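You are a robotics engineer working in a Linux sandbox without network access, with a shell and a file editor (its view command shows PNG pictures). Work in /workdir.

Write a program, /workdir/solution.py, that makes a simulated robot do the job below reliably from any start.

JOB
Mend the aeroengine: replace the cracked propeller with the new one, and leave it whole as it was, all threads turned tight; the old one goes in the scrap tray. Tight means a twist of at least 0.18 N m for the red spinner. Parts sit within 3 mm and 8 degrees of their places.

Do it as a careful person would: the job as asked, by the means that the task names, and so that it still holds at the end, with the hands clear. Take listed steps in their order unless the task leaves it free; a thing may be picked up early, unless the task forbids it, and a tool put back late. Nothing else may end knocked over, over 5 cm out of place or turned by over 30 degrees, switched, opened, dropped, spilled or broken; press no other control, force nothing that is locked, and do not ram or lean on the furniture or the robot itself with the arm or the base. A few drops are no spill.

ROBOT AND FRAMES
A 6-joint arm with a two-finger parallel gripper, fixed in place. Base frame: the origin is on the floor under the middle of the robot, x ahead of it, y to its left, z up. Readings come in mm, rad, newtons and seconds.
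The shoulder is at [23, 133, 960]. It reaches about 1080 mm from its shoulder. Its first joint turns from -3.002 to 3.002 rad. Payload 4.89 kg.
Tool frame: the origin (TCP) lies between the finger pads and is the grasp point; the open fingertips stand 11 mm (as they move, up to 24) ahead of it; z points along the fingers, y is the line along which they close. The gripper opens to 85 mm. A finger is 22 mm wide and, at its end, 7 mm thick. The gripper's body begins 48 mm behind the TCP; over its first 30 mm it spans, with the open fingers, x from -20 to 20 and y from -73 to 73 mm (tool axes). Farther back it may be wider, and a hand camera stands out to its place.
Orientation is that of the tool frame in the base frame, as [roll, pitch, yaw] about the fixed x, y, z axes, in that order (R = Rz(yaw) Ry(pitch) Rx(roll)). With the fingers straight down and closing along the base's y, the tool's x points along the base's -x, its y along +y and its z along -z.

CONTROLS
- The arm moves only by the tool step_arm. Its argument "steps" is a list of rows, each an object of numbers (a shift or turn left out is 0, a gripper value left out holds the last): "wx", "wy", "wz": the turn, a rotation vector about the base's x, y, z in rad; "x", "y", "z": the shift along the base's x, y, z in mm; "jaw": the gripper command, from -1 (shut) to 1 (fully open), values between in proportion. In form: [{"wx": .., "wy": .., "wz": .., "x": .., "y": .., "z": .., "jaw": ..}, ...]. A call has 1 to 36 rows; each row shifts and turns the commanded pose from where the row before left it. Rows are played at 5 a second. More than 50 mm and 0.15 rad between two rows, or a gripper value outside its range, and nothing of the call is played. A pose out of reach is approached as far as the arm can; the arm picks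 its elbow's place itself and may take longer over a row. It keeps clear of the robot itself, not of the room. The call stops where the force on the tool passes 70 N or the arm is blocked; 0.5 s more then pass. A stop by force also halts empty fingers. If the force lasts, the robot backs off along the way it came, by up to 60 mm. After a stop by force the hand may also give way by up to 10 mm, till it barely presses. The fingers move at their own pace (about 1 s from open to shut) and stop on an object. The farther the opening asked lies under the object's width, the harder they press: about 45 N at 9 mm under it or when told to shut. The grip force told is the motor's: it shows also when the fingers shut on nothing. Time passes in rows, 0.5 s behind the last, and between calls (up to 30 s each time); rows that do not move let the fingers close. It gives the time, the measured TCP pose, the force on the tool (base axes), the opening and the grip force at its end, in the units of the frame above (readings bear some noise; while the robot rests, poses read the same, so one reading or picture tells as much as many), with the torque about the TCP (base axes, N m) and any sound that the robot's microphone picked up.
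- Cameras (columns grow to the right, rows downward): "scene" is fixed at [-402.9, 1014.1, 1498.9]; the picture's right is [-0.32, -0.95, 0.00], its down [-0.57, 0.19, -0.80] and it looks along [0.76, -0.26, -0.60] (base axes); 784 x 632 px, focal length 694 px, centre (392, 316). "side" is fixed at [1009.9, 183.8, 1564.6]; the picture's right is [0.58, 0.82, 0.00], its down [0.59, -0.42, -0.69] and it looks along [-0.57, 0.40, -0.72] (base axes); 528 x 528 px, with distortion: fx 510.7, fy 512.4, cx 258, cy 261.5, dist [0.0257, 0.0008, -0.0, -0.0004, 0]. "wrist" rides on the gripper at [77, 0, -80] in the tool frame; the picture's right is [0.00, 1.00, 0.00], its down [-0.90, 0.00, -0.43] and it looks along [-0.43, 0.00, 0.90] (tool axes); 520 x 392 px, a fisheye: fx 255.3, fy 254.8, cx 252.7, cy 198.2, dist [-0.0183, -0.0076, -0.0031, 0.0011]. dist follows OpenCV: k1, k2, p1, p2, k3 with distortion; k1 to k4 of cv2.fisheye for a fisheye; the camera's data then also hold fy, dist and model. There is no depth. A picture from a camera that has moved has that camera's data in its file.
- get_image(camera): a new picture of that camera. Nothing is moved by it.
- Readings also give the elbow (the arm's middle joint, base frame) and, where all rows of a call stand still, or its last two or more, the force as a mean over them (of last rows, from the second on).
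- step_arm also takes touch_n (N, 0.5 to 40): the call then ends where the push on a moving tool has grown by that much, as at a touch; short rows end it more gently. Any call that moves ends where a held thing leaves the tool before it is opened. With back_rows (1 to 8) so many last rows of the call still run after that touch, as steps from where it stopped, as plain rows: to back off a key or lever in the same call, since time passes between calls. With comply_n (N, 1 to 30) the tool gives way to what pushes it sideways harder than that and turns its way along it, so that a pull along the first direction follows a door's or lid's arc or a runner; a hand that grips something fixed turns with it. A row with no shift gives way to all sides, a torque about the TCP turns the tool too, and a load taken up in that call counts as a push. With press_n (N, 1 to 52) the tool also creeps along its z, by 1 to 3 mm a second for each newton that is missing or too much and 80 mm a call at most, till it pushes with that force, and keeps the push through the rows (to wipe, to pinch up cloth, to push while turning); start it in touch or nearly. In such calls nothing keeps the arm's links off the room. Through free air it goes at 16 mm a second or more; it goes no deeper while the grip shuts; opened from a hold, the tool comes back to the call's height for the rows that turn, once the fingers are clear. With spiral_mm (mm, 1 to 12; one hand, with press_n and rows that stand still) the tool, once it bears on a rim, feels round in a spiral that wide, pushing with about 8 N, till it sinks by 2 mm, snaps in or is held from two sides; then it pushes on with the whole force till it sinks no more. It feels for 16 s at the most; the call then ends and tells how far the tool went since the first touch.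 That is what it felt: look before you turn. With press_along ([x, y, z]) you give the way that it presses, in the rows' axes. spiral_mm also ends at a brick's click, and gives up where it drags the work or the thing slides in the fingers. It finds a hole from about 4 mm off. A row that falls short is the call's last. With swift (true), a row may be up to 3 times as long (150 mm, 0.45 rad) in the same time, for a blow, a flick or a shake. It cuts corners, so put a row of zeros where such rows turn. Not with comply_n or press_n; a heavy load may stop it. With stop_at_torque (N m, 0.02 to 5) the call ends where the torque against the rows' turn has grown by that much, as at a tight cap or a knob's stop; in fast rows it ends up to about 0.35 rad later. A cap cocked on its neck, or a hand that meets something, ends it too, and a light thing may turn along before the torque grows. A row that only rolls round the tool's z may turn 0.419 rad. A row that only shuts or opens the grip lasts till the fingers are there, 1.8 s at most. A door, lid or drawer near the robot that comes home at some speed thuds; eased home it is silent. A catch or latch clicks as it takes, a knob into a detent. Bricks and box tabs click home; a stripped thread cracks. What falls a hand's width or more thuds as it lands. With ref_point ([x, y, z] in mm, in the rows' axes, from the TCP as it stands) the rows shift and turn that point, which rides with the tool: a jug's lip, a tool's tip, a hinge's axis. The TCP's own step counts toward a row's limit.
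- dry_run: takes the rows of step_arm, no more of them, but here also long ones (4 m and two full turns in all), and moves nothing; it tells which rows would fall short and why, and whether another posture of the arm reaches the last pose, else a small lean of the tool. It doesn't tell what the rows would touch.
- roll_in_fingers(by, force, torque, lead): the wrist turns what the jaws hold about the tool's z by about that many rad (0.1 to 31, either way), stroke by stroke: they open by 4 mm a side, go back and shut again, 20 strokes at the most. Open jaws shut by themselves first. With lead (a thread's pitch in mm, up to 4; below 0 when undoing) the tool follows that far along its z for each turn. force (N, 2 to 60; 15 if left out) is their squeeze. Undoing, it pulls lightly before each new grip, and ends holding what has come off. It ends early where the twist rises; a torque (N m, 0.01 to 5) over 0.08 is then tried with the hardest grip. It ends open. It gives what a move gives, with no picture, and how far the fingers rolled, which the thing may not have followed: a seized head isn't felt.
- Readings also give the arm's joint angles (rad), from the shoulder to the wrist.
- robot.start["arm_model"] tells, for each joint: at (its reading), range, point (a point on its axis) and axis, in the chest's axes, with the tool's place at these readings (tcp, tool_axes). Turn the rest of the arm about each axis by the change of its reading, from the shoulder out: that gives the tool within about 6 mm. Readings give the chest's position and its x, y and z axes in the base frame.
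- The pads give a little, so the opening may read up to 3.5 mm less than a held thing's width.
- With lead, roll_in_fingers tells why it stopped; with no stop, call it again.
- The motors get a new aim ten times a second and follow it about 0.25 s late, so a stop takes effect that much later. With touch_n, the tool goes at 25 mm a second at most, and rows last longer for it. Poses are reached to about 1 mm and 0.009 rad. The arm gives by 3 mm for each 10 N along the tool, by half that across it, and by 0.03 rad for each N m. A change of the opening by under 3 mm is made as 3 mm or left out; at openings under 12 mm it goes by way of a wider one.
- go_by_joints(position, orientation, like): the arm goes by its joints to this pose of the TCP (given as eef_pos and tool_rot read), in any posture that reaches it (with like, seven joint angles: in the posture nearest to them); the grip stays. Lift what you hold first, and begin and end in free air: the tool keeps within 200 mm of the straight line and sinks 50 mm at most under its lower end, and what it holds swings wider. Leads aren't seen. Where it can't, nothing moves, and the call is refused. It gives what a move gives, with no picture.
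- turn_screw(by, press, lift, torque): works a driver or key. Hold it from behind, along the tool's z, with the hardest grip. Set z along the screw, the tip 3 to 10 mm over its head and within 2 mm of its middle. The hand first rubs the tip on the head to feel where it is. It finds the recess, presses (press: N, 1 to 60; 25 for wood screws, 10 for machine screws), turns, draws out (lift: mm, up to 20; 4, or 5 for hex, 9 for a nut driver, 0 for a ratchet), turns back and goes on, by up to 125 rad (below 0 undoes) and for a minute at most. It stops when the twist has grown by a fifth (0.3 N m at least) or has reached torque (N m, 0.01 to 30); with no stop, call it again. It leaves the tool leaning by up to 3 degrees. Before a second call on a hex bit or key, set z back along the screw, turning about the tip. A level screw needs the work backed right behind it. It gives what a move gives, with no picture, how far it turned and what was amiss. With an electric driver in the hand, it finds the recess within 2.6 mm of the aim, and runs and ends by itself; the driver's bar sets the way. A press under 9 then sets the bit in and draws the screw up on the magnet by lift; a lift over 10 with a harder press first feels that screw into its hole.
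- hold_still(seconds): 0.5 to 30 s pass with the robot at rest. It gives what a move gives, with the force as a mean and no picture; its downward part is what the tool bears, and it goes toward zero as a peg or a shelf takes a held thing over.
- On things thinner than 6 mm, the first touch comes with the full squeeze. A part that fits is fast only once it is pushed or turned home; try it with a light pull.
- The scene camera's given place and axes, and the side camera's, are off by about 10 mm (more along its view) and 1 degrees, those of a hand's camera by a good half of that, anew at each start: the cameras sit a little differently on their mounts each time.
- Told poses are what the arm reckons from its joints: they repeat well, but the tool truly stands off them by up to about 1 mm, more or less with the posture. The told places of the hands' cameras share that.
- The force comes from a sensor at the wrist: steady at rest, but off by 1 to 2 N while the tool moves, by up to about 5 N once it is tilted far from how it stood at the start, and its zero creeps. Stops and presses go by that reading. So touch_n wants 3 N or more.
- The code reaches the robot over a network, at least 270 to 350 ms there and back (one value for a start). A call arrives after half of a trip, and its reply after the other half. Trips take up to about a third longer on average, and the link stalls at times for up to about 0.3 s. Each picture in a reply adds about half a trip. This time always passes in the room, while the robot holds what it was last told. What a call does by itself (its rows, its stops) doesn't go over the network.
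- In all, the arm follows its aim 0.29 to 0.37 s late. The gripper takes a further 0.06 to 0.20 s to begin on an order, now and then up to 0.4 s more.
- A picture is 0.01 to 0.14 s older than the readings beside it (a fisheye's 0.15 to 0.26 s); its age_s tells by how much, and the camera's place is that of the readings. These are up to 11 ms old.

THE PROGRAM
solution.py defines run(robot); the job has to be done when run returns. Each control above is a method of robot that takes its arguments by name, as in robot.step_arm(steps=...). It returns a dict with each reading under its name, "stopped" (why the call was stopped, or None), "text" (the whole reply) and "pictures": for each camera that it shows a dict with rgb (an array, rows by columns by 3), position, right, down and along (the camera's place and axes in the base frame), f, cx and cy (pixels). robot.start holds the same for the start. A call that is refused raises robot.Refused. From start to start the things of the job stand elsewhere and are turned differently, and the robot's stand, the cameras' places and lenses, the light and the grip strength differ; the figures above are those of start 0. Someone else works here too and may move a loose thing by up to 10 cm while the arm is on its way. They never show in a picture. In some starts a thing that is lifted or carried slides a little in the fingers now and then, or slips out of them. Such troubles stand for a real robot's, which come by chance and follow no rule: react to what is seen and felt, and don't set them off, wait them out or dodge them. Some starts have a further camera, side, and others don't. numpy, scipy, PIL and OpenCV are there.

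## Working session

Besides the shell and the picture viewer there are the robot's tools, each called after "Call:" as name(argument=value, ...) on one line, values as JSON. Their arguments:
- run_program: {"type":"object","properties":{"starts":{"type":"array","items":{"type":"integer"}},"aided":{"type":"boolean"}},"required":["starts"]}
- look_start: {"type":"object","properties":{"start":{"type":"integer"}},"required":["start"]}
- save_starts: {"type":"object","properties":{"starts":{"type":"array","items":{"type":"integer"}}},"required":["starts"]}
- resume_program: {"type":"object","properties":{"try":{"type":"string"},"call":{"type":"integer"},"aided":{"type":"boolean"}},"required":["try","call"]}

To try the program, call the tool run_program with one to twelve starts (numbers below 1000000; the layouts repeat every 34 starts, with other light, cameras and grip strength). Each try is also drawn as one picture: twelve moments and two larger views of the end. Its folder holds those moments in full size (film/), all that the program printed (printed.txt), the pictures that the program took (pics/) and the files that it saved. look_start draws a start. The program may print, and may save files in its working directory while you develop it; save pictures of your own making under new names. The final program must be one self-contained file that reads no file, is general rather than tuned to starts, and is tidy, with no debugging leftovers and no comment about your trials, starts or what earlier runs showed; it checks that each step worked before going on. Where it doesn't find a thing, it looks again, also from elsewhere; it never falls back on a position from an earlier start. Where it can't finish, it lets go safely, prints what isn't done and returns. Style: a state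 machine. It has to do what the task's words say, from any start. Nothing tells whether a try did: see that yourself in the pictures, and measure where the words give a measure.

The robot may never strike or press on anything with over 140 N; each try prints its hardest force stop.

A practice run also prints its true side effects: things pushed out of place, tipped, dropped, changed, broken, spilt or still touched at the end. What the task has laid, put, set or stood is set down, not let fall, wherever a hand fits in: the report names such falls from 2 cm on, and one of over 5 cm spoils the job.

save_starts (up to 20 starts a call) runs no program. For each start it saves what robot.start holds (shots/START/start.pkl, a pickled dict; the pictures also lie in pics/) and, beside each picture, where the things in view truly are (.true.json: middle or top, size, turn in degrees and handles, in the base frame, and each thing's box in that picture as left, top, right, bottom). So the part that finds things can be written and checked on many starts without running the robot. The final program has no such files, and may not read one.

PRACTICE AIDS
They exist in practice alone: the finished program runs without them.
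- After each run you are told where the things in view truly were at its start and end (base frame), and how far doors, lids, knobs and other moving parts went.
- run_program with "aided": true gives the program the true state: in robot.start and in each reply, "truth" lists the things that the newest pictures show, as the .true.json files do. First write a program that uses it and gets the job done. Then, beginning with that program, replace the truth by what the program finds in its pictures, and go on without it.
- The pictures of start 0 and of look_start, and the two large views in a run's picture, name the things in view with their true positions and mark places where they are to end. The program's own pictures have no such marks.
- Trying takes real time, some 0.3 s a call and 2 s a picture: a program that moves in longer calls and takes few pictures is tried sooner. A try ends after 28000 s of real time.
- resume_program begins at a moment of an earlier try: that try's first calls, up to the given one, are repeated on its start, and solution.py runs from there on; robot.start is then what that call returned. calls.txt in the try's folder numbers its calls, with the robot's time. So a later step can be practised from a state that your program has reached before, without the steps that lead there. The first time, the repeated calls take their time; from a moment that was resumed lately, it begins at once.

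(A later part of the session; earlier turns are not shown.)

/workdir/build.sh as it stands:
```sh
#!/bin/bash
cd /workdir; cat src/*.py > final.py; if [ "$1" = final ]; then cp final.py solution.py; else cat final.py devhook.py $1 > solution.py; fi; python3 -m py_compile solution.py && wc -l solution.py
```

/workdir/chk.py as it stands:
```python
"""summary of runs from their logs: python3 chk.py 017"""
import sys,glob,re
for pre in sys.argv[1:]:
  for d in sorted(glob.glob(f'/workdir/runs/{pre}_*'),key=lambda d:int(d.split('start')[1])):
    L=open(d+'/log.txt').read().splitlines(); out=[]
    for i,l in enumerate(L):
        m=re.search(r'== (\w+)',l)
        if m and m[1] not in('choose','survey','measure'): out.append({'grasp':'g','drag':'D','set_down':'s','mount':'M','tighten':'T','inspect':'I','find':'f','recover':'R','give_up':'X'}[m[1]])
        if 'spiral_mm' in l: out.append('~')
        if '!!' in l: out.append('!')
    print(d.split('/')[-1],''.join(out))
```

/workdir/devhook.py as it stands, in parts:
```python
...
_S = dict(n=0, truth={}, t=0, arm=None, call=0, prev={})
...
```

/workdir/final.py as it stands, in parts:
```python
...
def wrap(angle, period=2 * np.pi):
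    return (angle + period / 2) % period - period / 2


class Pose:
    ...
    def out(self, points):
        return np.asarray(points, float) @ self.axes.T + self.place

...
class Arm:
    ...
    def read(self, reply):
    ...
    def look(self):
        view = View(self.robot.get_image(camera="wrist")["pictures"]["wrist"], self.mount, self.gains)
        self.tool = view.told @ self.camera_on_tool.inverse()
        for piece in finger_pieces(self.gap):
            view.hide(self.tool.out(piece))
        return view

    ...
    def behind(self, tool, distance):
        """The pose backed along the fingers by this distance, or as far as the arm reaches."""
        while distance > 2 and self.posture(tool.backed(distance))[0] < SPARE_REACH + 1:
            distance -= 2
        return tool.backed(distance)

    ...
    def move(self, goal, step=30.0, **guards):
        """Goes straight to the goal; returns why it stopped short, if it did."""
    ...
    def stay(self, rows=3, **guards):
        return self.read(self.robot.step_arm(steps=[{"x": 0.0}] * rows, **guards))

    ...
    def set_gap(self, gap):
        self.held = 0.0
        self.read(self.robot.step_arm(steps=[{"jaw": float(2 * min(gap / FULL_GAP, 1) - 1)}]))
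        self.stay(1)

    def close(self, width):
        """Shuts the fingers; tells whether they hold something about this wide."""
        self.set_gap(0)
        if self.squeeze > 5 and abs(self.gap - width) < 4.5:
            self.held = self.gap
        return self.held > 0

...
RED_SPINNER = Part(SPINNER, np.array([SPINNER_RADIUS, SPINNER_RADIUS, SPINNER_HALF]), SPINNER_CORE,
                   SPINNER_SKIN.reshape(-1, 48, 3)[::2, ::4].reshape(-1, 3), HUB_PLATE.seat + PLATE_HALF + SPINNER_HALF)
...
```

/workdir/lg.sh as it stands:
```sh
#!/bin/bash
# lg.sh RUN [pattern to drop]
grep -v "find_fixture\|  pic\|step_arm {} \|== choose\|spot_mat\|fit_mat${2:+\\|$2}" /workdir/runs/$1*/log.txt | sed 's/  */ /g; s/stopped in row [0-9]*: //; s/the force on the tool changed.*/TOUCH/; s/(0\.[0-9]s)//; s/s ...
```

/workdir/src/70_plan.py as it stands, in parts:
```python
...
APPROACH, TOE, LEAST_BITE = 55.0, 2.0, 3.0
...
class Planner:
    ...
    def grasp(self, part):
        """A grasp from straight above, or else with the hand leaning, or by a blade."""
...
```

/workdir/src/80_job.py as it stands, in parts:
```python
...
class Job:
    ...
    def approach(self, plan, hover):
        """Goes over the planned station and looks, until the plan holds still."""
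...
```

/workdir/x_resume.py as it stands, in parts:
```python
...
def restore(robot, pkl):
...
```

Call:
run_program(starts=[64,65,68,69,70,71,72,73,74,75,76,77], aided=true)

```text
start 64: the program ran to its end; ended at 662 s after 200 calls; force stops 0; side effects: none; picture: runs/025_start64/film.png
truly, at the start (base frame, mm): model aeroengine middle [481.0, 576.0, 850.0], turned -82.0 degrees; new propeller middle [320.0, 692.0, 796.0], turned 27.0 degrees; hub plate middle [480.0, 576.0, 895.0], turned -82.0 degrees; red spinner middle [480.0, 576.0, 918.0], turned -82.0 degrees; cracked propeller middle [480.0, 576.0, 884.0], turned -82.0 degrees; scrap tray top [704.0, 392.0, 793.0], turned -45.0 degrees
truly, at the end (base frame, mm): model aeroengine middle [481.0, 576.0, 850.0], turned -83.0 degrees; new propeller middle [479.0, 576.0, 884.0], turned 97.0 degrees; hub plate middle [479.0, 576.0, 895.0], turned -83.0 degrees; red spinner middle [479.0, 576.0, 918.0], turned 65.0 degrees; cracked propeller middle [705.0, 391.0, 800.0], turned -135.0 degrees; scrap tray top [704.0, 392.0, 793.0], turned -45.0 degrees; scrap tray middle [704.0, 392.0, 801.0], turned -45.0 degrees; teal project board middle [548.0, 548.0, 784.0], turned -45.0 degrees; pencil middle [760.0, 654.0, 784.0], turned 43.0 degrees; magnifying glass middle [884.0, 601.0, 789.0], turned 25.0 degrees; steel parts dish middle [672.0, 735.0, 801.0], turned -45.0 degrees
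truly, parts that move: timer dial turns from 0 (shut) to 355 (open) degrees: 0 at the start, 0 to 0 on the way, 0 at the end; right mouse button turns from 0 (shut) to 2 (open) degrees: -0 at the start, -0 to -0 on the way, -0 at the end; left mouse button turns from 0 (shut) to 2 (open) degrees: -0 at the start, -0 to -0 on the way, -0 at the end; scroll wheel turns from 0 (shut) to 360 (open) degrees: 0 at the start, 0 to 0 on the way, 0 at the end; tweezer leg turns from 0 (shut) to 6 (open) degrees: -0 at the start, -0 to -0 on the way, -0 at the end
The new propeller is on, the spinner is tight and the cracked propeller lies in the tray.

start 65: the program ran to its end; ended at 665 s after 225 calls; force stops 0; side effects: none; picture: runs/025_start65/film.png
truly, at the start (base frame, mm): model aeroengine middle [575.0, 702.0, 850.0], turned -41.0 degrees; new propeller middle [493.0, 886.0, 796.0], turned 40.0 degrees; hub plate middle [574.0, 701.0, 895.0], turned -41.0 degrees; red spinner middle [574.0, 701.0, 918.0], turned -41.0 degrees; cracked propeller middle [574.0, 701.0, 884.0], turned -41.0 degrees; scrap tray top [743.0, 574.0, 793.0], turned -44.0 degrees
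truly, at the end (base frame, mm): model aeroengine middle [574.0, 702.0, 850.0], turned -42.0 degrees; new propeller middle [574.0, 701.0, 884.0], turned 139.0 degrees; hub plate middle [573.0, 701.0, 895.0], turned -41.0 degrees; red spinner middle [574.0, 701.0, 918.0], turned 14.0 degrees; cracked propeller middle [746.0, 575.0, 800.0], turned -134.0 degrees; scrap tray top [743.0, 574.0, 793.0], turned -44.0 degrees; scrap tray middle [743.0, 574.0, 801.0], turned -44.0 degrees; teal project board middle [586.0, 728.0, 784.0], turned -44.0 degrees; pencil middle [795.0, 831.0, 784.0], turned 43.0 degrees; magnifying glass middle [919.0, 778.0, 789.0], turned 25.0 degrees; steel parts dish middle [707.0, 912.0, 801.0], turned -45.0 degrees
truly, parts that move: timer dial turns from 0 (shut) to 355 (open) degrees: 0 at the start, 0 to 0 on the way, 0 at the end; right mouse button turns from 0 (shut) to 2 (open) degrees: -0 at the start, -0 to -0 on the way, -0 at the end; left mouse button turns from 0 (shut) to 2 (open) degrees: -0 at the start, -0 to -0 on the way, -0 at the end; tweezer leg turns from 0 (shut) to 6 (open) degrees: -0 at the start, -0 to -0 on the way, -0 at the end; nipper handle turns from 0 (shut) to 18 (open) degrees: -0 at the start, -0 to -0 on the way, -0 at the end; parts case lid turns from 0 (shut) to 115 (open) degrees: -0 at the start, -0 to -0 on the way, -0 at the end
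The new propeller is on, the spinner is tight and the cracked propeller lies in the tray.

start 68: the program ran to its end; ended at 612 s after 189 calls; force stops 0; side effects: none; picture: runs/025_start68/film.png
truly, at the start (base frame, mm): model aeroengine middle [578.0, 696.0, 850.0], turned -18.0 degrees; new propeller middle [414.0, 789.0, 796.0], turned -167.0 degrees; hub plate middle [577.0, 695.0, 895.0], turned -18.0 degrees; red spinner middle [577.0, 695.0, 918.0], turned -18.0 degrees; cracked propeller middle [577.0, 695.0, 884.0], turned -18.0 degrees; scrap tray top [795.0, 508.0, 793.0], turned -44.0 degrees
truly, at the end (base frame, mm): model aeroengine middle [578.0, 696.0, 850.0], turned -18.0 degrees; new propeller middle [578.0, 694.0, 884.0], turned 162.0 degrees; hub plate middle [577.0, 694.0, 895.0], turned -19.0 degrees; red spinner middle [578.0, 694.0, 918.0], turned 127.0 degrees; cracked propeller middle [798.0, 509.0, 800.0], turned 45.0 degrees; scrap tray top [795.0, 508.0, 793.0], turned -44.0 degrees; scrap tray middle [795.0, 508.0, 801.0], turned -44.0 degrees; teal project board middle [638.0, 662.0, 784.0], turned -45.0 degrees; pencil middle [831.0, 796.0, 784.0], turned 43.0 degrees; magnifying glass middle [954.0, 743.0, 789.0], turned 25.0 degrees; steel parts dish middle [742.0, 877.0, 801.0], turned -45.0 degrees
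truly, parts that move: timer dial turns from 0 (shut) to 355 (open) degrees: 0 at the start, 0 to 0 on the way, 0 at the end; right mouse button turns from 0 (shut) to 2 (open) degrees: -0 at the start, -0 to -0 on the way, -0 at the end; scroll wheel turns from 0 (shut) to 360 (open) degrees: 0 at the start, 0 to 0 on the way, 0 at the end; left mouse button turns from 0 (shut) to 2 (open) degrees: -0 at the start, -0 to -0 on the way, -0 at the end
The new propeller is on, the spinner is tight and the cracked propeller lies in the tray.

start 69: the program ran to its end; ended at 779 s after 253 calls; force stops 0; side effects: none; picture: runs/025_start69/film.png
truly, at the start (base frame, mm): model aeroengine middle [681.0, 403.0, 850.0], turned -60.0 degrees; new propeller middle [541.0, 539.0, 796.0], turned 117.0 degrees; hub plate middle [679.0, 402.0, 895.0], turned -60.0 degrees; red spinner middle [679.0, 402.0, 918.0], turned -60.0 degrees; cracked propeller middle [679.0, 402.0, 884.0], turned -60.0 degrees; scrap tray top [815.0, 300.0, 793.0], turned -44.0 degrees; teal project board middle [658.0, 454.0, 784.0], turned -44.0 degrees
truly, at the end (base frame, mm): model aeroengine middle [681.0, 403.0, 850.0], turned -60.0 degrees; new propeller middle [679.0, 402.0, 884.0], turned 120.0 degrees; hub plate middle [680.0, 402.0, 895.0], turned -60.0 degrees; red spinner middle [679.0, 402.0, 918.0], turned 61.0 degrees; cracked propeller middle [818.0, 302.0, 800.0], turned 46.0 degrees; scrap tray top [815.0, 300.0, 793.0], turned -44.0 degrees; scrap tray middle [815.0, 300.0, 801.0], turned -44.0 degrees; teal project board middle [658.0, 454.0, 784.0], turned -44.0 degrees; magnifying glass middle [955.0, 530.0, 789.0], turned 25.0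 degrees; pencil middle [831.0, 583.0, 784.0], turned 43.0 degrees; steel parts dish middle [742.0, 665.0, 801.0], turned -45.0 degrees
truly, parts that move: timer dial turns from 0 (shut) to 355 (open) degrees: 0 at the start, 0 to 0 on the way, 0 at the end; right mouse button turns from 0 (shut) to 2 (open) degrees: -0 at the start, -0 to -0 on the way, -0 at the end; scroll wheel turns from 0 (shut) to 360 (open) degrees: 0 at the start, 0 to 0 on the way, 0 at the end; left mouse button turns from 0 (shut) to 2 (open) degrees: -0 at the start, -0 to -0 on the way, -0 at the end; nipper handle turns from 0 (shut) to 18 (open) degrees: -0 at the start, -0 to -0 on the way, -0 at the end; parts case lid turns from 0 (shut) to 115 (open) degrees: -0 at the start, -0 to -0 on the way, -0 at the end
The new propeller is on, the spinner is tight and the cracked propeller lies in the tray.

start 70: the program ran to its end; ended at 638 s after 194 calls; force stops 0; side effects: none; picture: runs/025_start70/film.png
truly, at the start (base frame, mm): model aeroengine middle [630.0, 605.0, 850.0], turned 2.0 degrees; new propeller middle [377.0, 778.0, 796.0], turned 30.0 degrees; hub plate middle [630.0, 603.0, 895.0], turned 2.0 degrees; red spinner middle [630.0, 603.0, 918.0], turned 2.0 degrees; cracked propeller middle [630.0, 603.0, 884.0], turned 2.0 degrees; scrap tray top [760.0, 491.0, 793.0], turned -42.0 degrees
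truly, at the end (base frame, mm): model aeroengine middle [630.0, 605.0, 850.0], turned 1.0 degrees; new propeller middle [629.0, 603.0, 884.0], turned 1.0 degrees; hub plate middle [630.0, 604.0, 895.0], turned 1.0 degrees; red spinner middle [630.0, 604.0, 918.0], turned 133.0 degrees; cracked propeller middle [763.0, 492.0, 800.0], turned 48.0 degrees; scrap tray top [760.0, 492.0, 793.0], turned -42.0 degrees; scrap tray middle [760.0, 492.0, 801.0], turned -42.0 degrees; teal project board middle [597.0, 640.0, 784.0], turned -42.0 degrees; pencil middle [795.0, 760.0, 784.0], turned 43.0 degrees; magnifying glass middle [919.0, 707.0, 789.0], turned 25.0 degrees; steel parts dish middle [707.0, 841.0, 801.0], turned -45.0 degrees
truly, parts that move: timer dial turns from 0 (shut) to 355 (open) degrees: 0 at the start, 0 to 0 on the way, 0 at the end; right mouse button turns from 0 (shut) to 2 (open) degrees: -0 at the start, -0 to -0 on the way, -0 at the end; scroll wheel turns from 0 (shut) to 360 (open) degrees: 0 at the start, 0 to 0 on the way, 0 at the end; left mouse button turns from 0 (shut) to 2 (open) degrees: -0 at the start, -0 to -0 on the way, -0 at the end; parts case lid turns from 0 (shut) to 115 (open) degrees: -0 at the start, -0 to -0 on the way, -0 at the end
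The new propeller is on, the spinner is tight and the cracked propeller lies in the tray.

start 71: the program ran to its end; ended at 712 s after 221 calls; force stops 0; side effects: none; picture: runs/025_start71/film.png
truly, at the start (base frame, mm): model aeroengine middle [672.0, 456.0, 850.0], turned -46.0 degrees; new propeller middle [584.0, 591.0, 796.0], turned -106.0 degrees; hub plate middle [671.0, 455.0, 895.0], turned -46.0 degrees; red spinner middle [671.0, 455.0, 918.0], turned -46.0 degrees; cracked propeller middle [671.0, 455.0, 884.0], turned -46.0 degrees; scrap tray top [761.0, 338.0, 793.0], turned -45.0 degrees; teal project board middle [605.0, 493.0, 784.0], turned -45.0 degrees
truly, at the end (base frame, mm): model aeroengine middle [671.0, 455.0, 850.0], turned -46.0 degrees; new propeller middle [671.0, 454.0, 884.0], turned 133.0 degrees; hub plate middle [671.0, 453.0, 895.0], turned -47.0 degrees; red spinner middle [670.0, 454.0, 918.0], turned 68.0 degrees; cracked propeller middle [764.0, 337.0, 800.0], turned 46.0 degrees; scrap tray top [761.0, 337.0, 793.0], turned -45.0 degrees; scrap tray middle [761.0, 337.0, 801.0], turned -45.0 degrees; teal project board middle [605.0, 492.0, 784.0], turned -45.0 degrees; pencil middle [831.0, 584.0, 784.0], turned 43.0 degrees; magnifying glass middle [954.0, 531.0, 789.0], turned 25.0 degrees; steel parts dish middle [742.0, 665.0, 801.0], turned -45.0 degrees; timer dial middle [643.0, 736.0, 828.0], turned to 0.0 degrees (shut 0.0, open 355.0)
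truly, parts that move: timer dial turns from 0 (shut) to 355 (open) degrees: 0 at the start, 0 to 0 on the way, 0 at the end; right mouse button turns from 0 (shut) to 2 (open) degrees: -0 at the start, -0 to -0 on the way, -0 at the end; scroll wheel turns from 0 (shut) to 360 (open) degrees: 0 at the start, 0 to 0 on the way, 0 at the end; left mouse button turns from 0 (shut) to 2 (open) degrees: -0 at the start, -0 to -0 on the way, -0 at the end; tweezer leg turns from 0 (shut) to 6 (open) degrees: -0 at the start, -0 to -0 on the way, -0 at the end
The new propeller is on, the spinner is tight and the cracked propeller lies in the tray.

start 72: the program ran to its end; ended at 726 s after 237 calls; force stops 0; side effects: none; picture: runs/025_start72/film.png
truly, at the start (base frame, mm): model aeroengine middle [522.0, 535.0, 850.0], turned -7.0 degrees; new propeller middle [299.0, 743.0, 794.0], turned 43.0 degrees; hub plate middle [521.0, 533.0, 895.0], turned -7.0 degrees; red spinner middle [521.0, 533.0, 918.0], turned -7.0 degrees; cracked propeller middle [521.0, 533.0, 884.0], turned -7.0 degrees; scrap tray top [672.0, 407.0, 793.0], turned -45.0 degrees
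truly, at the end (base frame, mm): model aeroengine middle [522.0, 535.0, 850.0], turned -7.0 degrees; new propeller middle [522.0, 534.0, 884.0], turned -8.0 degrees; hub plate middle [522.0, 533.0, 895.0], turned -6.0 degrees; red spinner middle [521.0, 534.0, 918.0], turned 132.0 degrees; cracked propeller middle [673.0, 406.0, 800.0], turned 44.0 degrees; scrap tray top [672.0, 407.0, 793.0], turned -45.0 degrees; scrap tray middle [672.0, 407.0, 801.0], turned -45.0 degrees; teal project board middle [517.0, 563.0, 784.0], turned -45.0 degrees; pencil middle [725.0, 689.0, 784.0], turned 43.0 degrees; magnifying glass middle [849.0, 636.0, 789.0], turned 25.0 degrees; steel parts dish middle [636.0, 771.0, 801.0], turned -45.0 degrees
truly, parts that move: timer dial turns from 0 (shut) to 355 (open) degrees: 0 at the start, 0 to 0 on the way, 0 at the end; right mouse button turns from 0 (shut) to 2 (open) degrees: -0 at the start, -0 to -0 on the way, -0 at the end; scroll wheel turns from 0 (shut) to 360 (open) degrees: 0 at the start, 0 to 0 on the way, 0 at the end; left mouse button turns from 0 (shut) to 2 (open) degrees: -0 at the start, -0 to -0 on the way, -0 at the end; tweezer leg turns from 0 (shut) to 6 (open) degrees: -0 at the start, -0 to -0 on the way, -0 at the end
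Trouble in grasp: the fingers missed the hub plate.
The new propeller is on, the spinner is tight and the cracked propeller lies in the tray.

start 73: the program ran to its end; ended at 576 s after 179 calls; force stops 0; side effects: none; picture: runs/025_start73/film.png
truly, at the start (base frame, mm): model aeroengine middle [603.0, 542.0, 850.0], turned -92.0 degrees; new propeller middle [474.0, 631.0, 796.0], turned 46.0 degrees; hub plate middle [601.0, 542.0, 895.0], turned -92.0 degrees; red spinner middle [601.0, 542.0, 918.0], turned -92.0 degrees; cracked propeller middle [601.0, 542.0, 884.0], turned -92.0 degrees; scrap tray top [792.0, 320.0, 793.0], turned -44.0 degrees
truly, at the end (base frame, mm): model aeroengine middle [603.0, 542.0, 850.0], turned -92.0 degrees; new propeller middle [601.0, 542.0, 884.0], turned 88.0 degrees; hub plate middle [601.0, 542.0, 895.0], turned -92.0 degrees; red spinner middle [601.0, 542.0, 918.0], turned 54.0 degrees; cracked propeller middle [792.0, 320.0, 800.0], turned -135.0 degrees; scrap tray top [792.0, 320.0, 793.0], turned -44.0 degrees; scrap tray middle [792.0, 320.0, 801.0], turned -44.0 degrees; teal project board middle [635.0, 474.0, 784.0], turned -44.0 degrees; pencil middle [831.0, 583.0, 784.0], turned 43.0 degrees; magnifying glass middle [955.0, 530.0, 789.0], turned 25.0 degrees; steel parts dish middle [742.0, 665.0, 801.0], turned -45.0 degrees
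truly, parts that move: timer dial turns from 0 (shut) to 355 (open) degrees: 0 at the start, 0 to 0 on the way, 0 at the end; right mouse button turns from 0 (shut) to 2 (open) degrees: -0 at the start, -0 to -0 on the way, -0 at the end; scroll wheel turns from 0 (shut) to 360 (open) degrees: 0 at the start, 0 to 0 on the way, 0 at the end; left mouse button turns from 0 (shut) to 2 (open) degrees: -0 at the start, -0 to -0 on the way, -0 at the end; turntable switch turns from 0 (shut) to 24 (open) degrees: -0 at the start, -0 to -0 on the way, -0 at the end; parts case lid turns from 0 (shut) to 115 (open) degrees: -0 at the start, -0 to -0 on the way, -0 at the end; nipper handle turns from 0 (shut) to 18 (open) degrees: -0 at the start, -0 to -0 on the way, -0 at the end
The new propeller is on, the spinner is tight and the cracked propeller lies in the tray.

start 74: the program ran to its end; ended at 618 s after 200 calls; force stops 0; side effects: none; picture: runs/025_start74/film.png
truly, at the start (base frame, mm): model aeroengine middle [558.0, 693.0, 850.0], turned -88.0 degrees; new propeller middle [428.0, 824.0, 796.0], turned 43.0 degrees; hub plate middle [557.0, 693.0, 895.0], turned -88.0 degrees; red spinner middle [557.0, 693.0, 918.0], turned -88.0 degrees; cracked propeller middle [557.0, 693.0, 884.0], turned -88.0 degrees; scrap tray top [734.0, 501.0, 793.0], turned -47.0 degrees
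truly, at the end (base frame, mm): model aeroengine middle [558.0, 693.0, 850.0], turned -88.0 degrees; new propeller middle [557.0, 693.0, 884.0], turned 91.0 degrees; hub plate middle [557.0, 693.0, 895.0], turned -89.0 degrees; red spinner middle [557.0, 692.0, 918.0], turned 76.0 degrees; cracked propeller middle [736.0, 502.0, 800.0], turned -137.0 degrees; scrap tray top [734.0, 501.0, 793.0], turned -47.0 degrees; scrap tray middle [734.0, 501.0, 801.0], turned -47.0 degrees; teal project board middle [583.0, 660.0, 784.0], turned -47.0 degrees; pencil middle [795.0, 760.0, 784.0], turned 43.0 degrees; magnifying glass middle [919.0, 707.0, 789.0], turned 25.0 degrees; steel parts dish middle [707.0, 841.0, 801.0], turned -45.0 degrees
truly, parts that move: timer dial turns from 0 (shut) to 355 (open) degrees: 0 at the start, 0 to 0 on the way, 0 at the end; right mouse button turns from 0 (shut) to 2 (open) degrees: -0 at the start, -0 to -0 on the way, -0 at the end; left mouse button turns from 0 (shut) to 2 (open) degrees: -0 at the start, -0 to -0 on the way, -0 at the end; scroll wheel turns from 0 (shut) to 360 (open) degrees: 0 at the start, 0 to 0 on the way, 0 at the end; turntable switch turns from 0 (shut) to 24 (open) degrees: -0 at the start, -0 to -0 on the way, -0 at the end; tweezer leg turns from 0 (shut) to 6 (open) degrees: -0 at the start, -0 to -0 on the way, -0 at the end
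The new propeller is on, the spinner is tight and the cracked propeller lies in the tray.

start 75: the program ran to its end; ended at 714 s after 238 calls; force stops 0; side effects: none; picture: runs/025_start75/film.png
truly, at the start (base frame, mm): model aeroengine middle [441.0, 659.0, 850.0], turned -54.0 degrees; new propeller middle [344.0, 761.0, 796.0], turned 45.0 degrees; hub plate middle [440.0, 658.0, 895.0], turned -54.0 degrees; red spinner middle [440.0, 658.0, 918.0], turned -54.0 degrees; cracked propeller middle [440.0, 658.0, 884.0], turned -54.0 degrees; scrap tray top [658.0, 445.0, 793.0], turned -45.0 degrees
truly, at the end (base frame, mm): model aeroengine middle [441.0, 659.0, 850.0], turned -54.0 degrees; new propeller middle [440.0, 658.0, 884.0], turned 126.0 degrees; hub plate middle [441.0, 658.0, 895.0], turned -54.0 degrees; red spinner middle [440.0, 658.0, 918.0], turned 73.0 degrees; cracked propeller middle [658.0, 444.0, 800.0], turned -135.0 degrees; scrap tray top [658.0, 445.0, 793.0], turned -45.0 degrees; scrap tray middle [658.0, 445.0, 801.0], turned -45.0 degrees; teal project board middle [503.0, 601.0, 784.0], turned -45.0 degrees; pencil middle [725.0, 690.0, 784.0], turned 43.0 degrees; magnifying glass middle [848.0, 637.0, 789.0], turned 25.0 degrees; steel parts dish middle [636.0, 771.0, 801.0], turned -45.0 degrees; timer dial middle [537.0, 842.0, 828.0], turned to 0.0 degrees (shut 0.0, open 355.0)
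truly, parts that move: timer dial turns from 0 (shut) to 355 (open) degrees: 0 at the start, 0 to 0 on the way, 0 at the end; right mouse button turns from 0 (shut) to 2 (open) degrees: -0 at the start, -0 to -0 on the way, -0 at the end; left mouse button turns from 0 (shut) to 2 (open) degrees: -0 at the start, -0 to -0 on the way, -0 at the end; scroll wheel turns from 0 (shut) to 360 (open) degrees: 0 at the start, 0 to 0 on the way, 0 at the end; nipper handle turns from 0 (shut) to 18 (open) degrees: -0 at the start, -0 to -0 on the way, -0 at the end; tweezer leg turns from 0 (shut) to 6 (open) degrees: -0 at the start, -0 to -0 on the way, -0 at the end
Trouble in grasp: the fingers missed the new propeller.
The new propeller is on, the spinner is tight and the cracked propeller lies in the tray.

start 76: the program ran to its end; ended at 670 s after 221 calls; force stops 0; side effects: none; picture: runs/025_start76/film.png
truly, at the start (base frame, mm): model aeroengine middle [510.0, 694.0, 850.0], turned -29.0 degrees; new propeller middle [314.0, 807.0, 796.0], turned -136.0 degrees; hub plate middle [509.0, 693.0, 895.0], turned -29.0 degrees; red spinner middle [509.0, 692.0, 918.0], turned -29.0 degrees; cracked propeller middle [509.0, 693.0, 884.0], turned -29.0 degrees; scrap tray top [669.0, 505.0, 793.0], turned -45.0 degrees
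truly, at the end (base frame, mm): model aeroengine middle [509.0, 694.0, 850.0], turned -30.0 degrees; new propeller middle [509.0, 693.0, 884.0], turned 151.0 degrees; hub plate middle [509.0, 693.0, 895.0], turned -30.0 degrees; red spinner middle [509.0, 693.0, 918.0], turned 97.0 degrees; cracked propeller middle [673.0, 505.0, 800.0], turned 45.0 degrees; scrap tray top [669.0, 505.0, 793.0], turned -45.0 degrees; scrap tray middle [669.0, 505.0, 801.0], turned -45.0 degrees; teal project board middle [514.0, 661.0, 784.0], turned -45.0 degrees; pencil middle [724.0, 760.0, 784.0], turned 43.0 degrees; magnifying glass middle [848.0, 707.0, 789.0], turned 25.0 degrees; steel parts dish middle [636.0, 842.0, 801.0], turned -45.0 degrees
truly, parts that move: timer dial turns from 0 (shut) to 355 (open) degrees: 0 at the start, 0 to 0 on the way, 0 at the end; right mouse button turns from 0 (shut) to 2 (open) degrees: -0 at the start, -0 to -0 on the way, -0 at the end; scroll wheel turns from 0 (shut) to 360 (open) degrees: 0 at the start, 0 to 0 on the way, 0 at the end; left mouse button turns from 0 (shut) to 2 (open) degrees: -0 at the start, -0 to -0 on the way, -0 at the end
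Trouble in grasp: the part slipped out of the fingers.
Trouble in grasp: there is no clear way.
The new propeller is on, the spinner is tight and the cracked propeller lies in the tray.

start 77: the program ran to its end; ended at 653 s after 193 calls; force stops 0; side effects: none; picture: runs/025_start77/film.png
truly, at the start (base frame, mm): model aeroengine middle [566.0, 660.0, 850.0], turned -102.0 degrees; new propeller middle [406.0, 754.0, 796.0], turned 32.0 degrees; hub plate middle [565.0, 661.0, 895.0], turned -102.0 degrees; red spinner middle [565.0, 661.0, 918.0], turned -102.0 degrees; cracked propeller middle [565.0, 661.0, 884.0], turned -102.0 degrees; scrap tray top [750.0, 482.0, 793.0], turned -43.0 degrees
truly, at the end (base frame, mm): model aeroengine middle [566.0, 660.0, 850.0], turned -102.0 degrees; new propeller middle [565.0, 660.0, 884.0], turned 77.0 degrees; hub plate middle [565.0, 661.0, 895.0], turned -103.0 degrees; red spinner middle [565.0, 660.0, 918.0], turned 39.0 degrees; cracked propeller middle [750.0, 482.0, 800.0], turned -134.0 degrees; scrap tray top [750.0, 482.0, 793.0], turned -43.0 degrees; scrap tray middle [750.0, 482.0, 801.0], turned -43.0 degrees; teal project board middle [590.0, 633.0, 784.0], turned -43.0 degrees; pencil middle [795.0, 760.0, 784.0], turned 43.0 degrees; magnifying glass middle [919.0, 707.0, 789.0], turned 25.0 degrees; steel parts dish middle [707.0, 841.0, 801.0], turned -45.0 degrees
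truly, parts that move: timer dial turns from 0 (shut) to 355 (open) degrees: 0 at the start, 0 to 0 on the way, 0 at the end; right mouse button turns from 0 (shut) to 2 (open) degrees: -0 at the start, -0 to -0 on the way, -0 at the end; scroll wheel turns from 0 (shut) to 360 (open) degrees: 0 at the start, 0 to 0 on the way, 0 at the end; left mouse button turns from 0 (shut) to 2 (open) degrees: -0 at the start, -0 to -0 on the way, -0 at the end
The new propeller is on, the spinner is tight and the cracked propeller lies in the tray.
```

```bash
cd /workdir && python3 chk.py 025; for s in 72 75 76; do echo "--- $s"; ./lg.sh 025_start$s 'find_leaflet\|jaw' | grep -B5 -A7 '!!' | cut -c1-170; done; grep -A22 "== tighten" runs/025_start76/log.txt | cut -c1-210
```

```text
025_start64 fgsgsgsgM~gM~gMTI
025_start65 fgsgsgsgsgM~gMgMTI
025_start68 fgsgsgsgM~gM~gMTI
025_start69 fgsgsgsgMgM~gMsgMTI
025_start70 fgsgsgsgM~gMgMTI
025_start71 fgsgsgsgM~gM~gMTI
025_start72 fgsgsgsgsgM~g!RgM~gMTI
025_start73 fgsgsgsgM~gMgMTI
025_start74 fgsgsgsgMgMgMTI
025_start75 fg!RgsgsgsgsgM~gM~gMTI
025_start76 fg!Rfgsgsgsg!RgM~~gMgMTI
025_start77 fgsgsgsgM~gMgMTI
--- 72
 439 #154 TRUTH new propeller [522. 534. 884.] -7.0 0
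 439 #154 find_loose spinner -> None q0.33 q0.42 q0.30 q0.00 q0.00 q0.25 q0.00 q0.00 
 439 #154 find_loose hub plate -> P[396.1 603.4 793.8][0. 0. 11.4] q1.00 
 439 #154 grasp hub plate -> S(P[396.1 603.4 814.3][-180. 0. -114.6] o52) 
 445 #156 {'touch_n': 6} [395.8 603.4 814.4] gap 52.5 0.0  
 448 #158 !! grasp the fingers missed the hub plate
 448 #158 == recover
 457 #162 {'touch_n': 7} [395.9 602.7 869.3] gap 44.1 0.2  
 462 #166 TRUTH hub plate [440. 667. 793.] -1.0 0
 462 #166 find_loose spinner -> P[400.9 785.7 807. ][0. 0. 152.2] q1.00 
 462 #166 find_loose hub plate -> P[440.4 668.2 793.8][0. 0. 11.4] q0.09 q1.00 
 462 #166 find_loose cracked propeller -> P[672.3 405.7 800.3][0. 0. 44.] q0.90 
 462 #166 == grasp
--- 75
 49 #24 grasp new propeller -> S(P[338.5 755.8 817.7][-180. 20. -134.7] o44) 
 49 #24 grasp new propeller -> S(P[338.5 755.8 817.7][-180. 20. -134.7] o44) 
 61 #30 find_loose new propeller -> P[344.5 760.7 796.7][0. 0. 45.] q0.87 
 61 #30 grasp new propeller -> S(P[339.1 755.3 817.7][-180. 20. -135.] o44) 
 66 #32 {'touch_n': 6} [338.6 755.5 818.2] gap 44.1 0.1  
 70 #34 !! grasp the fingers missed the new propeller
 70 #34 == recover
 79 #38 {'touch_n': 7} [325.8 742.6 869.9] gap 43.5 0.0  
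 85 #42 TRUTH new propeller [368. 712. 796.] 37.0 0
 85 #42 find_loose new propeller -> P[368.3 712.5 796.7][0. 0. 37.5] q0.14 q0.14 q0.13 q0.11 q0.11 q0.10 q0.09 q0.78 
 85 #42 == grasp
 85 #42 grasp new propeller -> S(P[324.6 678.9 816.2][180. 20. -142.5] o42) 
 85 #42 grasp new propeller -> S(P[324.6 678.9 816.2][180. 20. -142.5] o42) 
--- 76
 50 #24 grasp new propeller -> S(P[315.6 810.7 816.5][-180. -10. -136.1] o44) 
 57 #28 find_loose new propeller -> P[314.1 808.1 796.3][0. 0. 43.7] q0.86 
 57 #28 grasp new propeller -> S(P[316.7 810.5 816.5][-180. -10. -136.3] o44) 
 65 #32 {'touch_n': 6} [317.5 810.1 816.5] gap 44.3 0.2  
 71 #35 {'touch_n': 7} [323.8 817.1 869.9] gap 0.0 13.8  the held thing left the tool; the commanded pose is
 71 #35 !! grasp the part slipped out of the fingers
 71 #35 == recover
 79 #39 {'touch_n': 7} [326.7 819.8 894.1] gap 44.3 0.1  
 82 #41 TRUTH new propeller [316. 818. 796.] -168.0 0
 82 #41 == find
 87 #45 find_loose new propeller [325. 160.] -> P[315.5 818.9 796.3][0. 0. 12.2] q0.94 
 87 #45 == grasp
 87 #45 grasp spinner -> S(P[509.7 693.6 926.7][-180. 0. -136.9] o48) 
--
 356 #121 find_loose spinner -> P[561.6 571. 807. ][0. 0. 112.9] q0.97 
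 356 #121 find_loose cracked propeller -> P[673.2 505.6 800.3][-0. 0. 44.9] q0.79 q0.80 q0.83 q0.79 q0.78 q0.32 q0.28 
 356 #121 == grasp
 356 #121 grasp new propeller -> S(P[315.5 819. 814.9][180. 0. 12.1] o44) 
 356 #121 grasp new propeller -> S(P[315.5 819. 814.9][180. 0. 12.1] o44) 
 356 #121 !! grasp there is no clear way
 356 #121 == recover
 365 #125 {'touch_n': 7} [673.3 504.7 928.5] gap 45.6 0.1  
 368 #127 find_loose new propeller -> P[315.3 819. 796.3][0. 0. 12.2] q0.94 
 368 #127 find_loose spinner -> P[563.4 570.1 807. ][0. 0. 112.9] q0.90 
 368 #127 find_loose hub plate -> P[369.2 748.1 793.8][0. 0. -28.9] q1.00 
 368 #127 == grasp
 368 #127 grasp new propeller -> S(P[315.3 819. 814.9][180. 0. 12.2] o44) 
  500 #195 == tighten
  500 #195    grasp spinner -> S(P[509.3 694.2 926.7][-180.     0.  -136.8] o48)  (0.0s)
  568 #196      roll_in_fingers {'by': 31, 'force': 10, 'torque': 0.06, 'lead': 1.25} [509.4 693.1 929.7] gap 44.1 0.0 F [0.2, -0.2, -0.2] Mz -0.01 18.326 
  613 #197      roll_in_fingers {'by': 31, 'force': 10, 'torque': 0.06, 'lead': 1.25} [509.6 693.2 928.9] gap 43.7 0.1 F [0.0, -0.2, -0.4] Mz -0.02 6.65 the twist at the wrist rose to the torque asked for
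  614 #198      step_arm {'touch_n': 6} [509.2 694.3 926.6] gap 43.7 0.0 F [0.3, -0.4, 0.1] Mz -0.01  
  616 #199      step_arm {} [509.9 693.5 926.9] gap 29.6 35.8 F [1.9, -2.3, 0.7] Mz -0.02  
  624 #202      step_arm {'stop_at_torque': 0.28} [509.9 693.7 926.9] gap 29.6 36.0 F [0.4, -3.9, -0.1] Mz 0.1  
  629 #203      step_arm {'stop_at_torque': 0.28} [509.8 693.8 926.8] gap 29.2 36.0 F [0.6, -4.0, -0.2] Mz 0.1  
  634 #204      step_arm {'stop_at_torque': 0.28} [509.7 693.9 926.8] gap 29.2 35.5 F [0.7, -3.7, -0.1] Mz 0.16  
  638 #205      step_arm {'stop_at_torque': 0.28} [509.8 693.9 926.9] gap 29.2 36.0 F [1.2, -1.2, 0.7] Mz 0.25  
  642 #206      step_arm {'stop_at_torque': 0.28} [509.8 693.9 926.8] gap 29.2 35.8 F [-0.6, -3.2, 0.0] Mz 0.2  
  644 #207      step_arm {'stop_at_torque': 0.28} [509.9 693.9 926.8] gap 29.2 35.8 F [1.0, -0.8, 0.2] Mz -0.17  stopped in row 7: the torque grew by the amount asked; the commanded p
  646 #208      step_arm {} [509.9 693.9 926.8] gap 48.1 0.0 F [-0.1, 0.1, -0.2] Mz 0.0  
  651 #210      step_arm {'touch_n': 7} [509.6 693.9 981.6] gap 48.1 0.0 F [-0.2, -0.1, -0.5] Mz -0.02  
  651 #210 == choose
  651 #210 == inspect
  652 #212       TRUTH red spinner [509. 693. 918.] 97.0 0
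  652 #212     pic 33 P[523.9 709.1 994.4][-179.9   -0.1 -132.4]
  652 #212    find_fixture engine P[509.3 694.2 789.3][  0.    0.  -41.7] 0.45 -> P[508.8 694.2 789.3][  0.    0.  -42.6] q0.76 (0.0s)
  656 #214      step_arm {} [505.5 696.  981.2] gap 0.0 28.8 F [0.7, -0.1, 0.4] Mz -0.01  
  661 #216      step_arm {'touch_n': 4.0} [505.6 696.  959.4] gap 0.0 28.7 F [0.3, -0.1, 0.9] Mz -0.01  stopped in row 15: the force on the tool changed by as much as was ask
  665 #218      step_arm {} [505.7 695.9 967.6] gap 85.3 0.0 F [0.5, -0.4, -0.7] Mz -0.04  
  669 #221     pic 34 P[687.3 514.4 993.8][-179.9   -0.  -149.6]
```

```bash
cd /workdir && cat > x_a.py <<'EOF'
def main(robot):
    job = restore(robot, '025_start76/033'); arm = job.arm; w = job.world
    arm.set_gap(48); job.part = RED_SPINNER
    st = job.approach(lambda: job.plan.grasp(RED_SPINNER), lambda t: arm.behind(t, APPROACH))
    arm.move(st.tool, 5, touch_n=6); arm.close(30); arm.stay(5); y0 = arm.tool.yaw; out = []
    def tr():
        arm.look(); T = _S['truth']; return '[S%s E%s]' % (T['red spinner']['yaw'], T['model aeroengine']['yaw'])
    out.append('%.2f %s' % (arm.moment[2], tr()))
    for sign, n in ((1, 30),):
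        for k in range(n):
            arm.read(robot.step_arm(steps=[{'wz': 0.01 * sign}] + [{'x': 0.0}] * 4))
            out.append('%.1f:%.2f' % (np.degrees(wrap(arm.tool.yaw - y0)), arm.moment[2]) + (tr() if k % 5 == 4 else ''))
    print(' '.join(out))
EOF
./build.sh "x_resume.py x_a.py"
```

```text
1682 solution.py
```

Call:
resume_program(try="025_start76", call=210, aided=true)

```text
start 76: the program ran to its end; ended at 734 s after 49 calls; force stops 0; side effects: re spinner is still touched; picture: runs/026_start76/film.png
truly, at the start (base frame, mm): model aeroengine middle [510.0, 694.0, 850.0], turned -29.0 degrees; new propeller middle [314.0, 807.0, 796.0], turned -136.0 degrees; hub plate middle [509.0, 693.0, 895.0], turned -29.0 degrees; red spinner middle [509.0, 692.0, 918.0], turned -29.0 degrees; cracked propeller middle [509.0, 693.0, 884.0], turned -29.0 degrees; scrap tray top [669.0, 505.0, 793.0], turned -45.0 degrees
truly, at the end (base frame, mm): model aeroengine middle [509.0, 694.0, 850.0], turned -29.0 degrees; new propeller middle [509.0, 693.0, 884.0], turned 152.0 degrees; hub plate middle [509.0, 693.0, 895.0], turned -29.0 degrees; red spinner middle [509.0, 693.0, 918.0], turned 114.0 degrees; cracked propeller middle [673.0, 505.0, 800.0], turned 45.0 degrees; scrap tray top [669.0, 505.0, 793.0], turned -45.0 degrees; teal project board middle [514.0, 661.0, 784.0], turned -45.0 degrees; steel parts dish middle [636.0, 842.0, 801.0], turned -45.0 degrees; timer dial middle [537.0, 912.0, 828.0], turned to 0.0 degrees (shut 0.0, open 355.0); kitchen timer middle [537.0, 912.0, 797.0], turned -45.0 degrees; pencil middle [724.0, 760.0, 784.0], turned 43.0 degrees; scrap tray middle [669.0, 505.0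, 801.0], turned -45.0 degrees; black computer mouse middle [494.0, 1033.0, 801.0], turned -42.0 degrees; right mouse button middle [524.0, 1040.0, 810.0], turned to -0.0 degrees (shut 0.0, open 2.0); scroll wheel middle [515.0, 1057.0, 802.0], turned to 0.0 degrees (shut 0.0, open 360.0); left mouse button middle [497.0, 1063.0, 810.0], turned to -0.0 degrees (shut 0.0, open 2.0)
truly, parts that move: timer dial turns from 0 (shut) to 355 (open) degrees: 0 at the start, 0 to 0 on the way, 0 at the end; right mouse button turns from 0 (shut) to 2 (open) degrees: -0 at the start, -0 to -0 on the way, -0 at the end; scroll wheel turns from 0 (shut) to 360 (open) degrees: 0 at the start, 0 to 0 on the way, 0 at the end; left mouse button turns from 0 (shut) to 2 (open) degrees: -0 at the start, -0 to -0 on the way, -0 at the end
-0.03 [S98.0 E-30.0] 0.3:-0.35 1.0:-0.19 1.7:-0.25 2.0:-0.14 2.7:-0.22[S100.0 E-30.0] 3.0:-0.23 3.9:-0.20 4.2:-0.23 5.0:-0.20 5.4:-0.24[S102.0 E-29.0] 6.3:-0.22 6.6:-0.15 7.4:-0.17 7.7:-0.14 8.5:-0.10[S105.0 E-29.0] 8.9:-0.12 9.9:-0.09 10.2:-0.16 10.5:-0.13 11.4:-0.12[S108.0 E-29.0] 11.7:-0.13 12.6:-0.13 13.0:-0.12 13.5:-0.14 14.4:-0.13[S112.0 E-29.0] 14.8:-0.09 15.2:-0.10 16.1:-0.08 16.4:-0.08 17.0:-0.06[S114.0 E-29.0]
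```

```bash
cd /workdir && sed -i 's/((1, 30),)/((-1, 45),)/; s/    print(.*/    print(" ".join(out)); print(_S.get("snd"))/' x_a.py && sed -i "s/            arm.read(robot.step_arm(steps=\[{'wz': 0.01 \* sign}\] + \[{'x': 0.0}\] \* 4))/            o = robot.step_arm(steps=[{'wz': 0.01 * sign}] + [{'x': 0.0}] * 4); arm.read(o); _S['snd'] = _S.get('snd', '') + (o['text'][-200:] if 'crack' in o['text'] or k == 0 else '')/" x_a.py && ./build.sh "x_resume.py x_a.py"
```

```text
1682 solution.py
```

Call:
resume_program(try="025_start76", call=210, aided=true)

```text
start 76: the program ran to its end; ended at 762 s after 65 calls; force stops 0; side effects: re spinner is still touched; picture: runs/027_start76/film.png
truly, at the start (base frame, mm): model aeroengine middle [510.0, 694.0, 850.0], turned -29.0 degrees; new propeller middle [314.0, 807.0, 796.0], turned -136.0 degrees; hub plate middle [509.0, 693.0, 895.0], turned -29.0 degrees; red spinner middle [509.0, 692.0, 918.0], turned -29.0 degrees; cracked propeller middle [509.0, 693.0, 884.0], turned -29.0 degrees; scrap tray top [669.0, 505.0, 793.0], turned -45.0 degrees
truly, at the end (base frame, mm): model aeroengine middle [509.0, 695.0, 850.0], turned -31.0 degrees; new propeller middle [508.0, 693.0, 884.0], turned 149.0 degrees; hub plate middle [509.0, 694.0, 895.0], turned -31.0 degrees; red spinner middle [508.0, 694.0, 918.0], turned 92.0 degrees; cracked propeller middle [673.0, 505.0, 800.0], turned 45.0 degrees; scrap tray top [669.0, 505.0, 793.0], turned -45.0 degrees; teal project board middle [513.0, 661.0, 784.0], turned -45.0 degrees; steel parts dish middle [636.0, 842.0, 801.0], turned -45.0 degrees; timer dial middle [537.0, 912.0, 828.0], turned to 0.0 degrees (shut 0.0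, open 355.0); kitchen timer middle [537.0, 912.0, 797.0], turned -45.0 degrees; pencil middle [724.0, 760.0, 784.0], turned 43.0 degrees; scrap tray middle [669.0, 505.0, 801.0], turned -45.0 degrees; black computer mouse middle [494.0, 1033.0, 801.0], turned -42.0 degrees; right mouse button middle [524.0, 1040.0, 810.0], turned to -0.0 degrees (shut 0.0, open 2.0); scroll wheel middle [515.0, 1057.0, 802.0], turned to 0.0 degrees (shut 0.0, open 360.0); left mouse button middle [497.0, 1063.0, 810.0], turned to -0.0 degrees (shut 0.0, open 2.0)
truly, parts that move: timer dial turns from 0 (shut) to 355 (open) degrees: 0 at the start, 0 to 0 on the way, 0 at the end; right mouse button turns from 0 (shut) to 2 (open) degrees: -0 at the start, -0 to -0 on the way, -0 at the end; scroll wheel turns from 0 (shut) to 360 (open) degrees: 0 at the start, 0 to 0 on the way, 0 at the end; left mouse button turns from 0 (shut) to 2 (open) degrees: -0 at the start, -0 to -0 on the way, -0 at the end
-0.05 [S98.0 E-30.0] -0.3:0.15 -0.5:0.13 -1.4:0.12 -1.7:0.12 -2.5:0.15[S98.0 E-30.0] -2.9:0.19 -3.4:0.17 -4.3:0.16 -4.6:0.16 -5.4:0.10[S97.0 E-30.0] -5.8:0.14 -6.1:0.13 -7.1:0.14 -7.4:0.13 -8.2:0.06[S97.0 E-30.0] -8.7:0.11 -9.1:0.08 -9.8:0.14 -10.4:0.10 -10.8:0.08[S96.0 E-30.0] -11.3:0.20 -12.2:0.22 -12.6:0.11 -13.3:0.16 -13.6:0.17[S96.0 E-30.0] -14.3:0.17 -14.7:0.19 -15.4:0.10 -15.8:0.23 -16.5:0.21[S95.0 E-31.0] -17.0:0.23 -17.7:0.16 -18.0:0.14 -18.7:0.24 -19.3:0.29[S94.0 E-31.0] -20.0:0.27 -20.3:0.25 -20.9:0.25 -21.4:0.38 -22.0:0.35[S93.0 E-31.0] -22.6:0.23 -23.2:0.32 -23.7:0.31 -24.3:0.32 -24.8:0.33[S92.0 E-31.0]
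106]
elbow: [275.1, 247.9, 1230.0]
joints allow a turn about the tool's z of: [2.793, -3.142]
chest position: [-0.1, -0.2, 960.0]
chest axes: [[1.0, 0.0, 0.0], [0.0, 1.0, 0.0001], [0.0, -0.0001, 1.0]]
```

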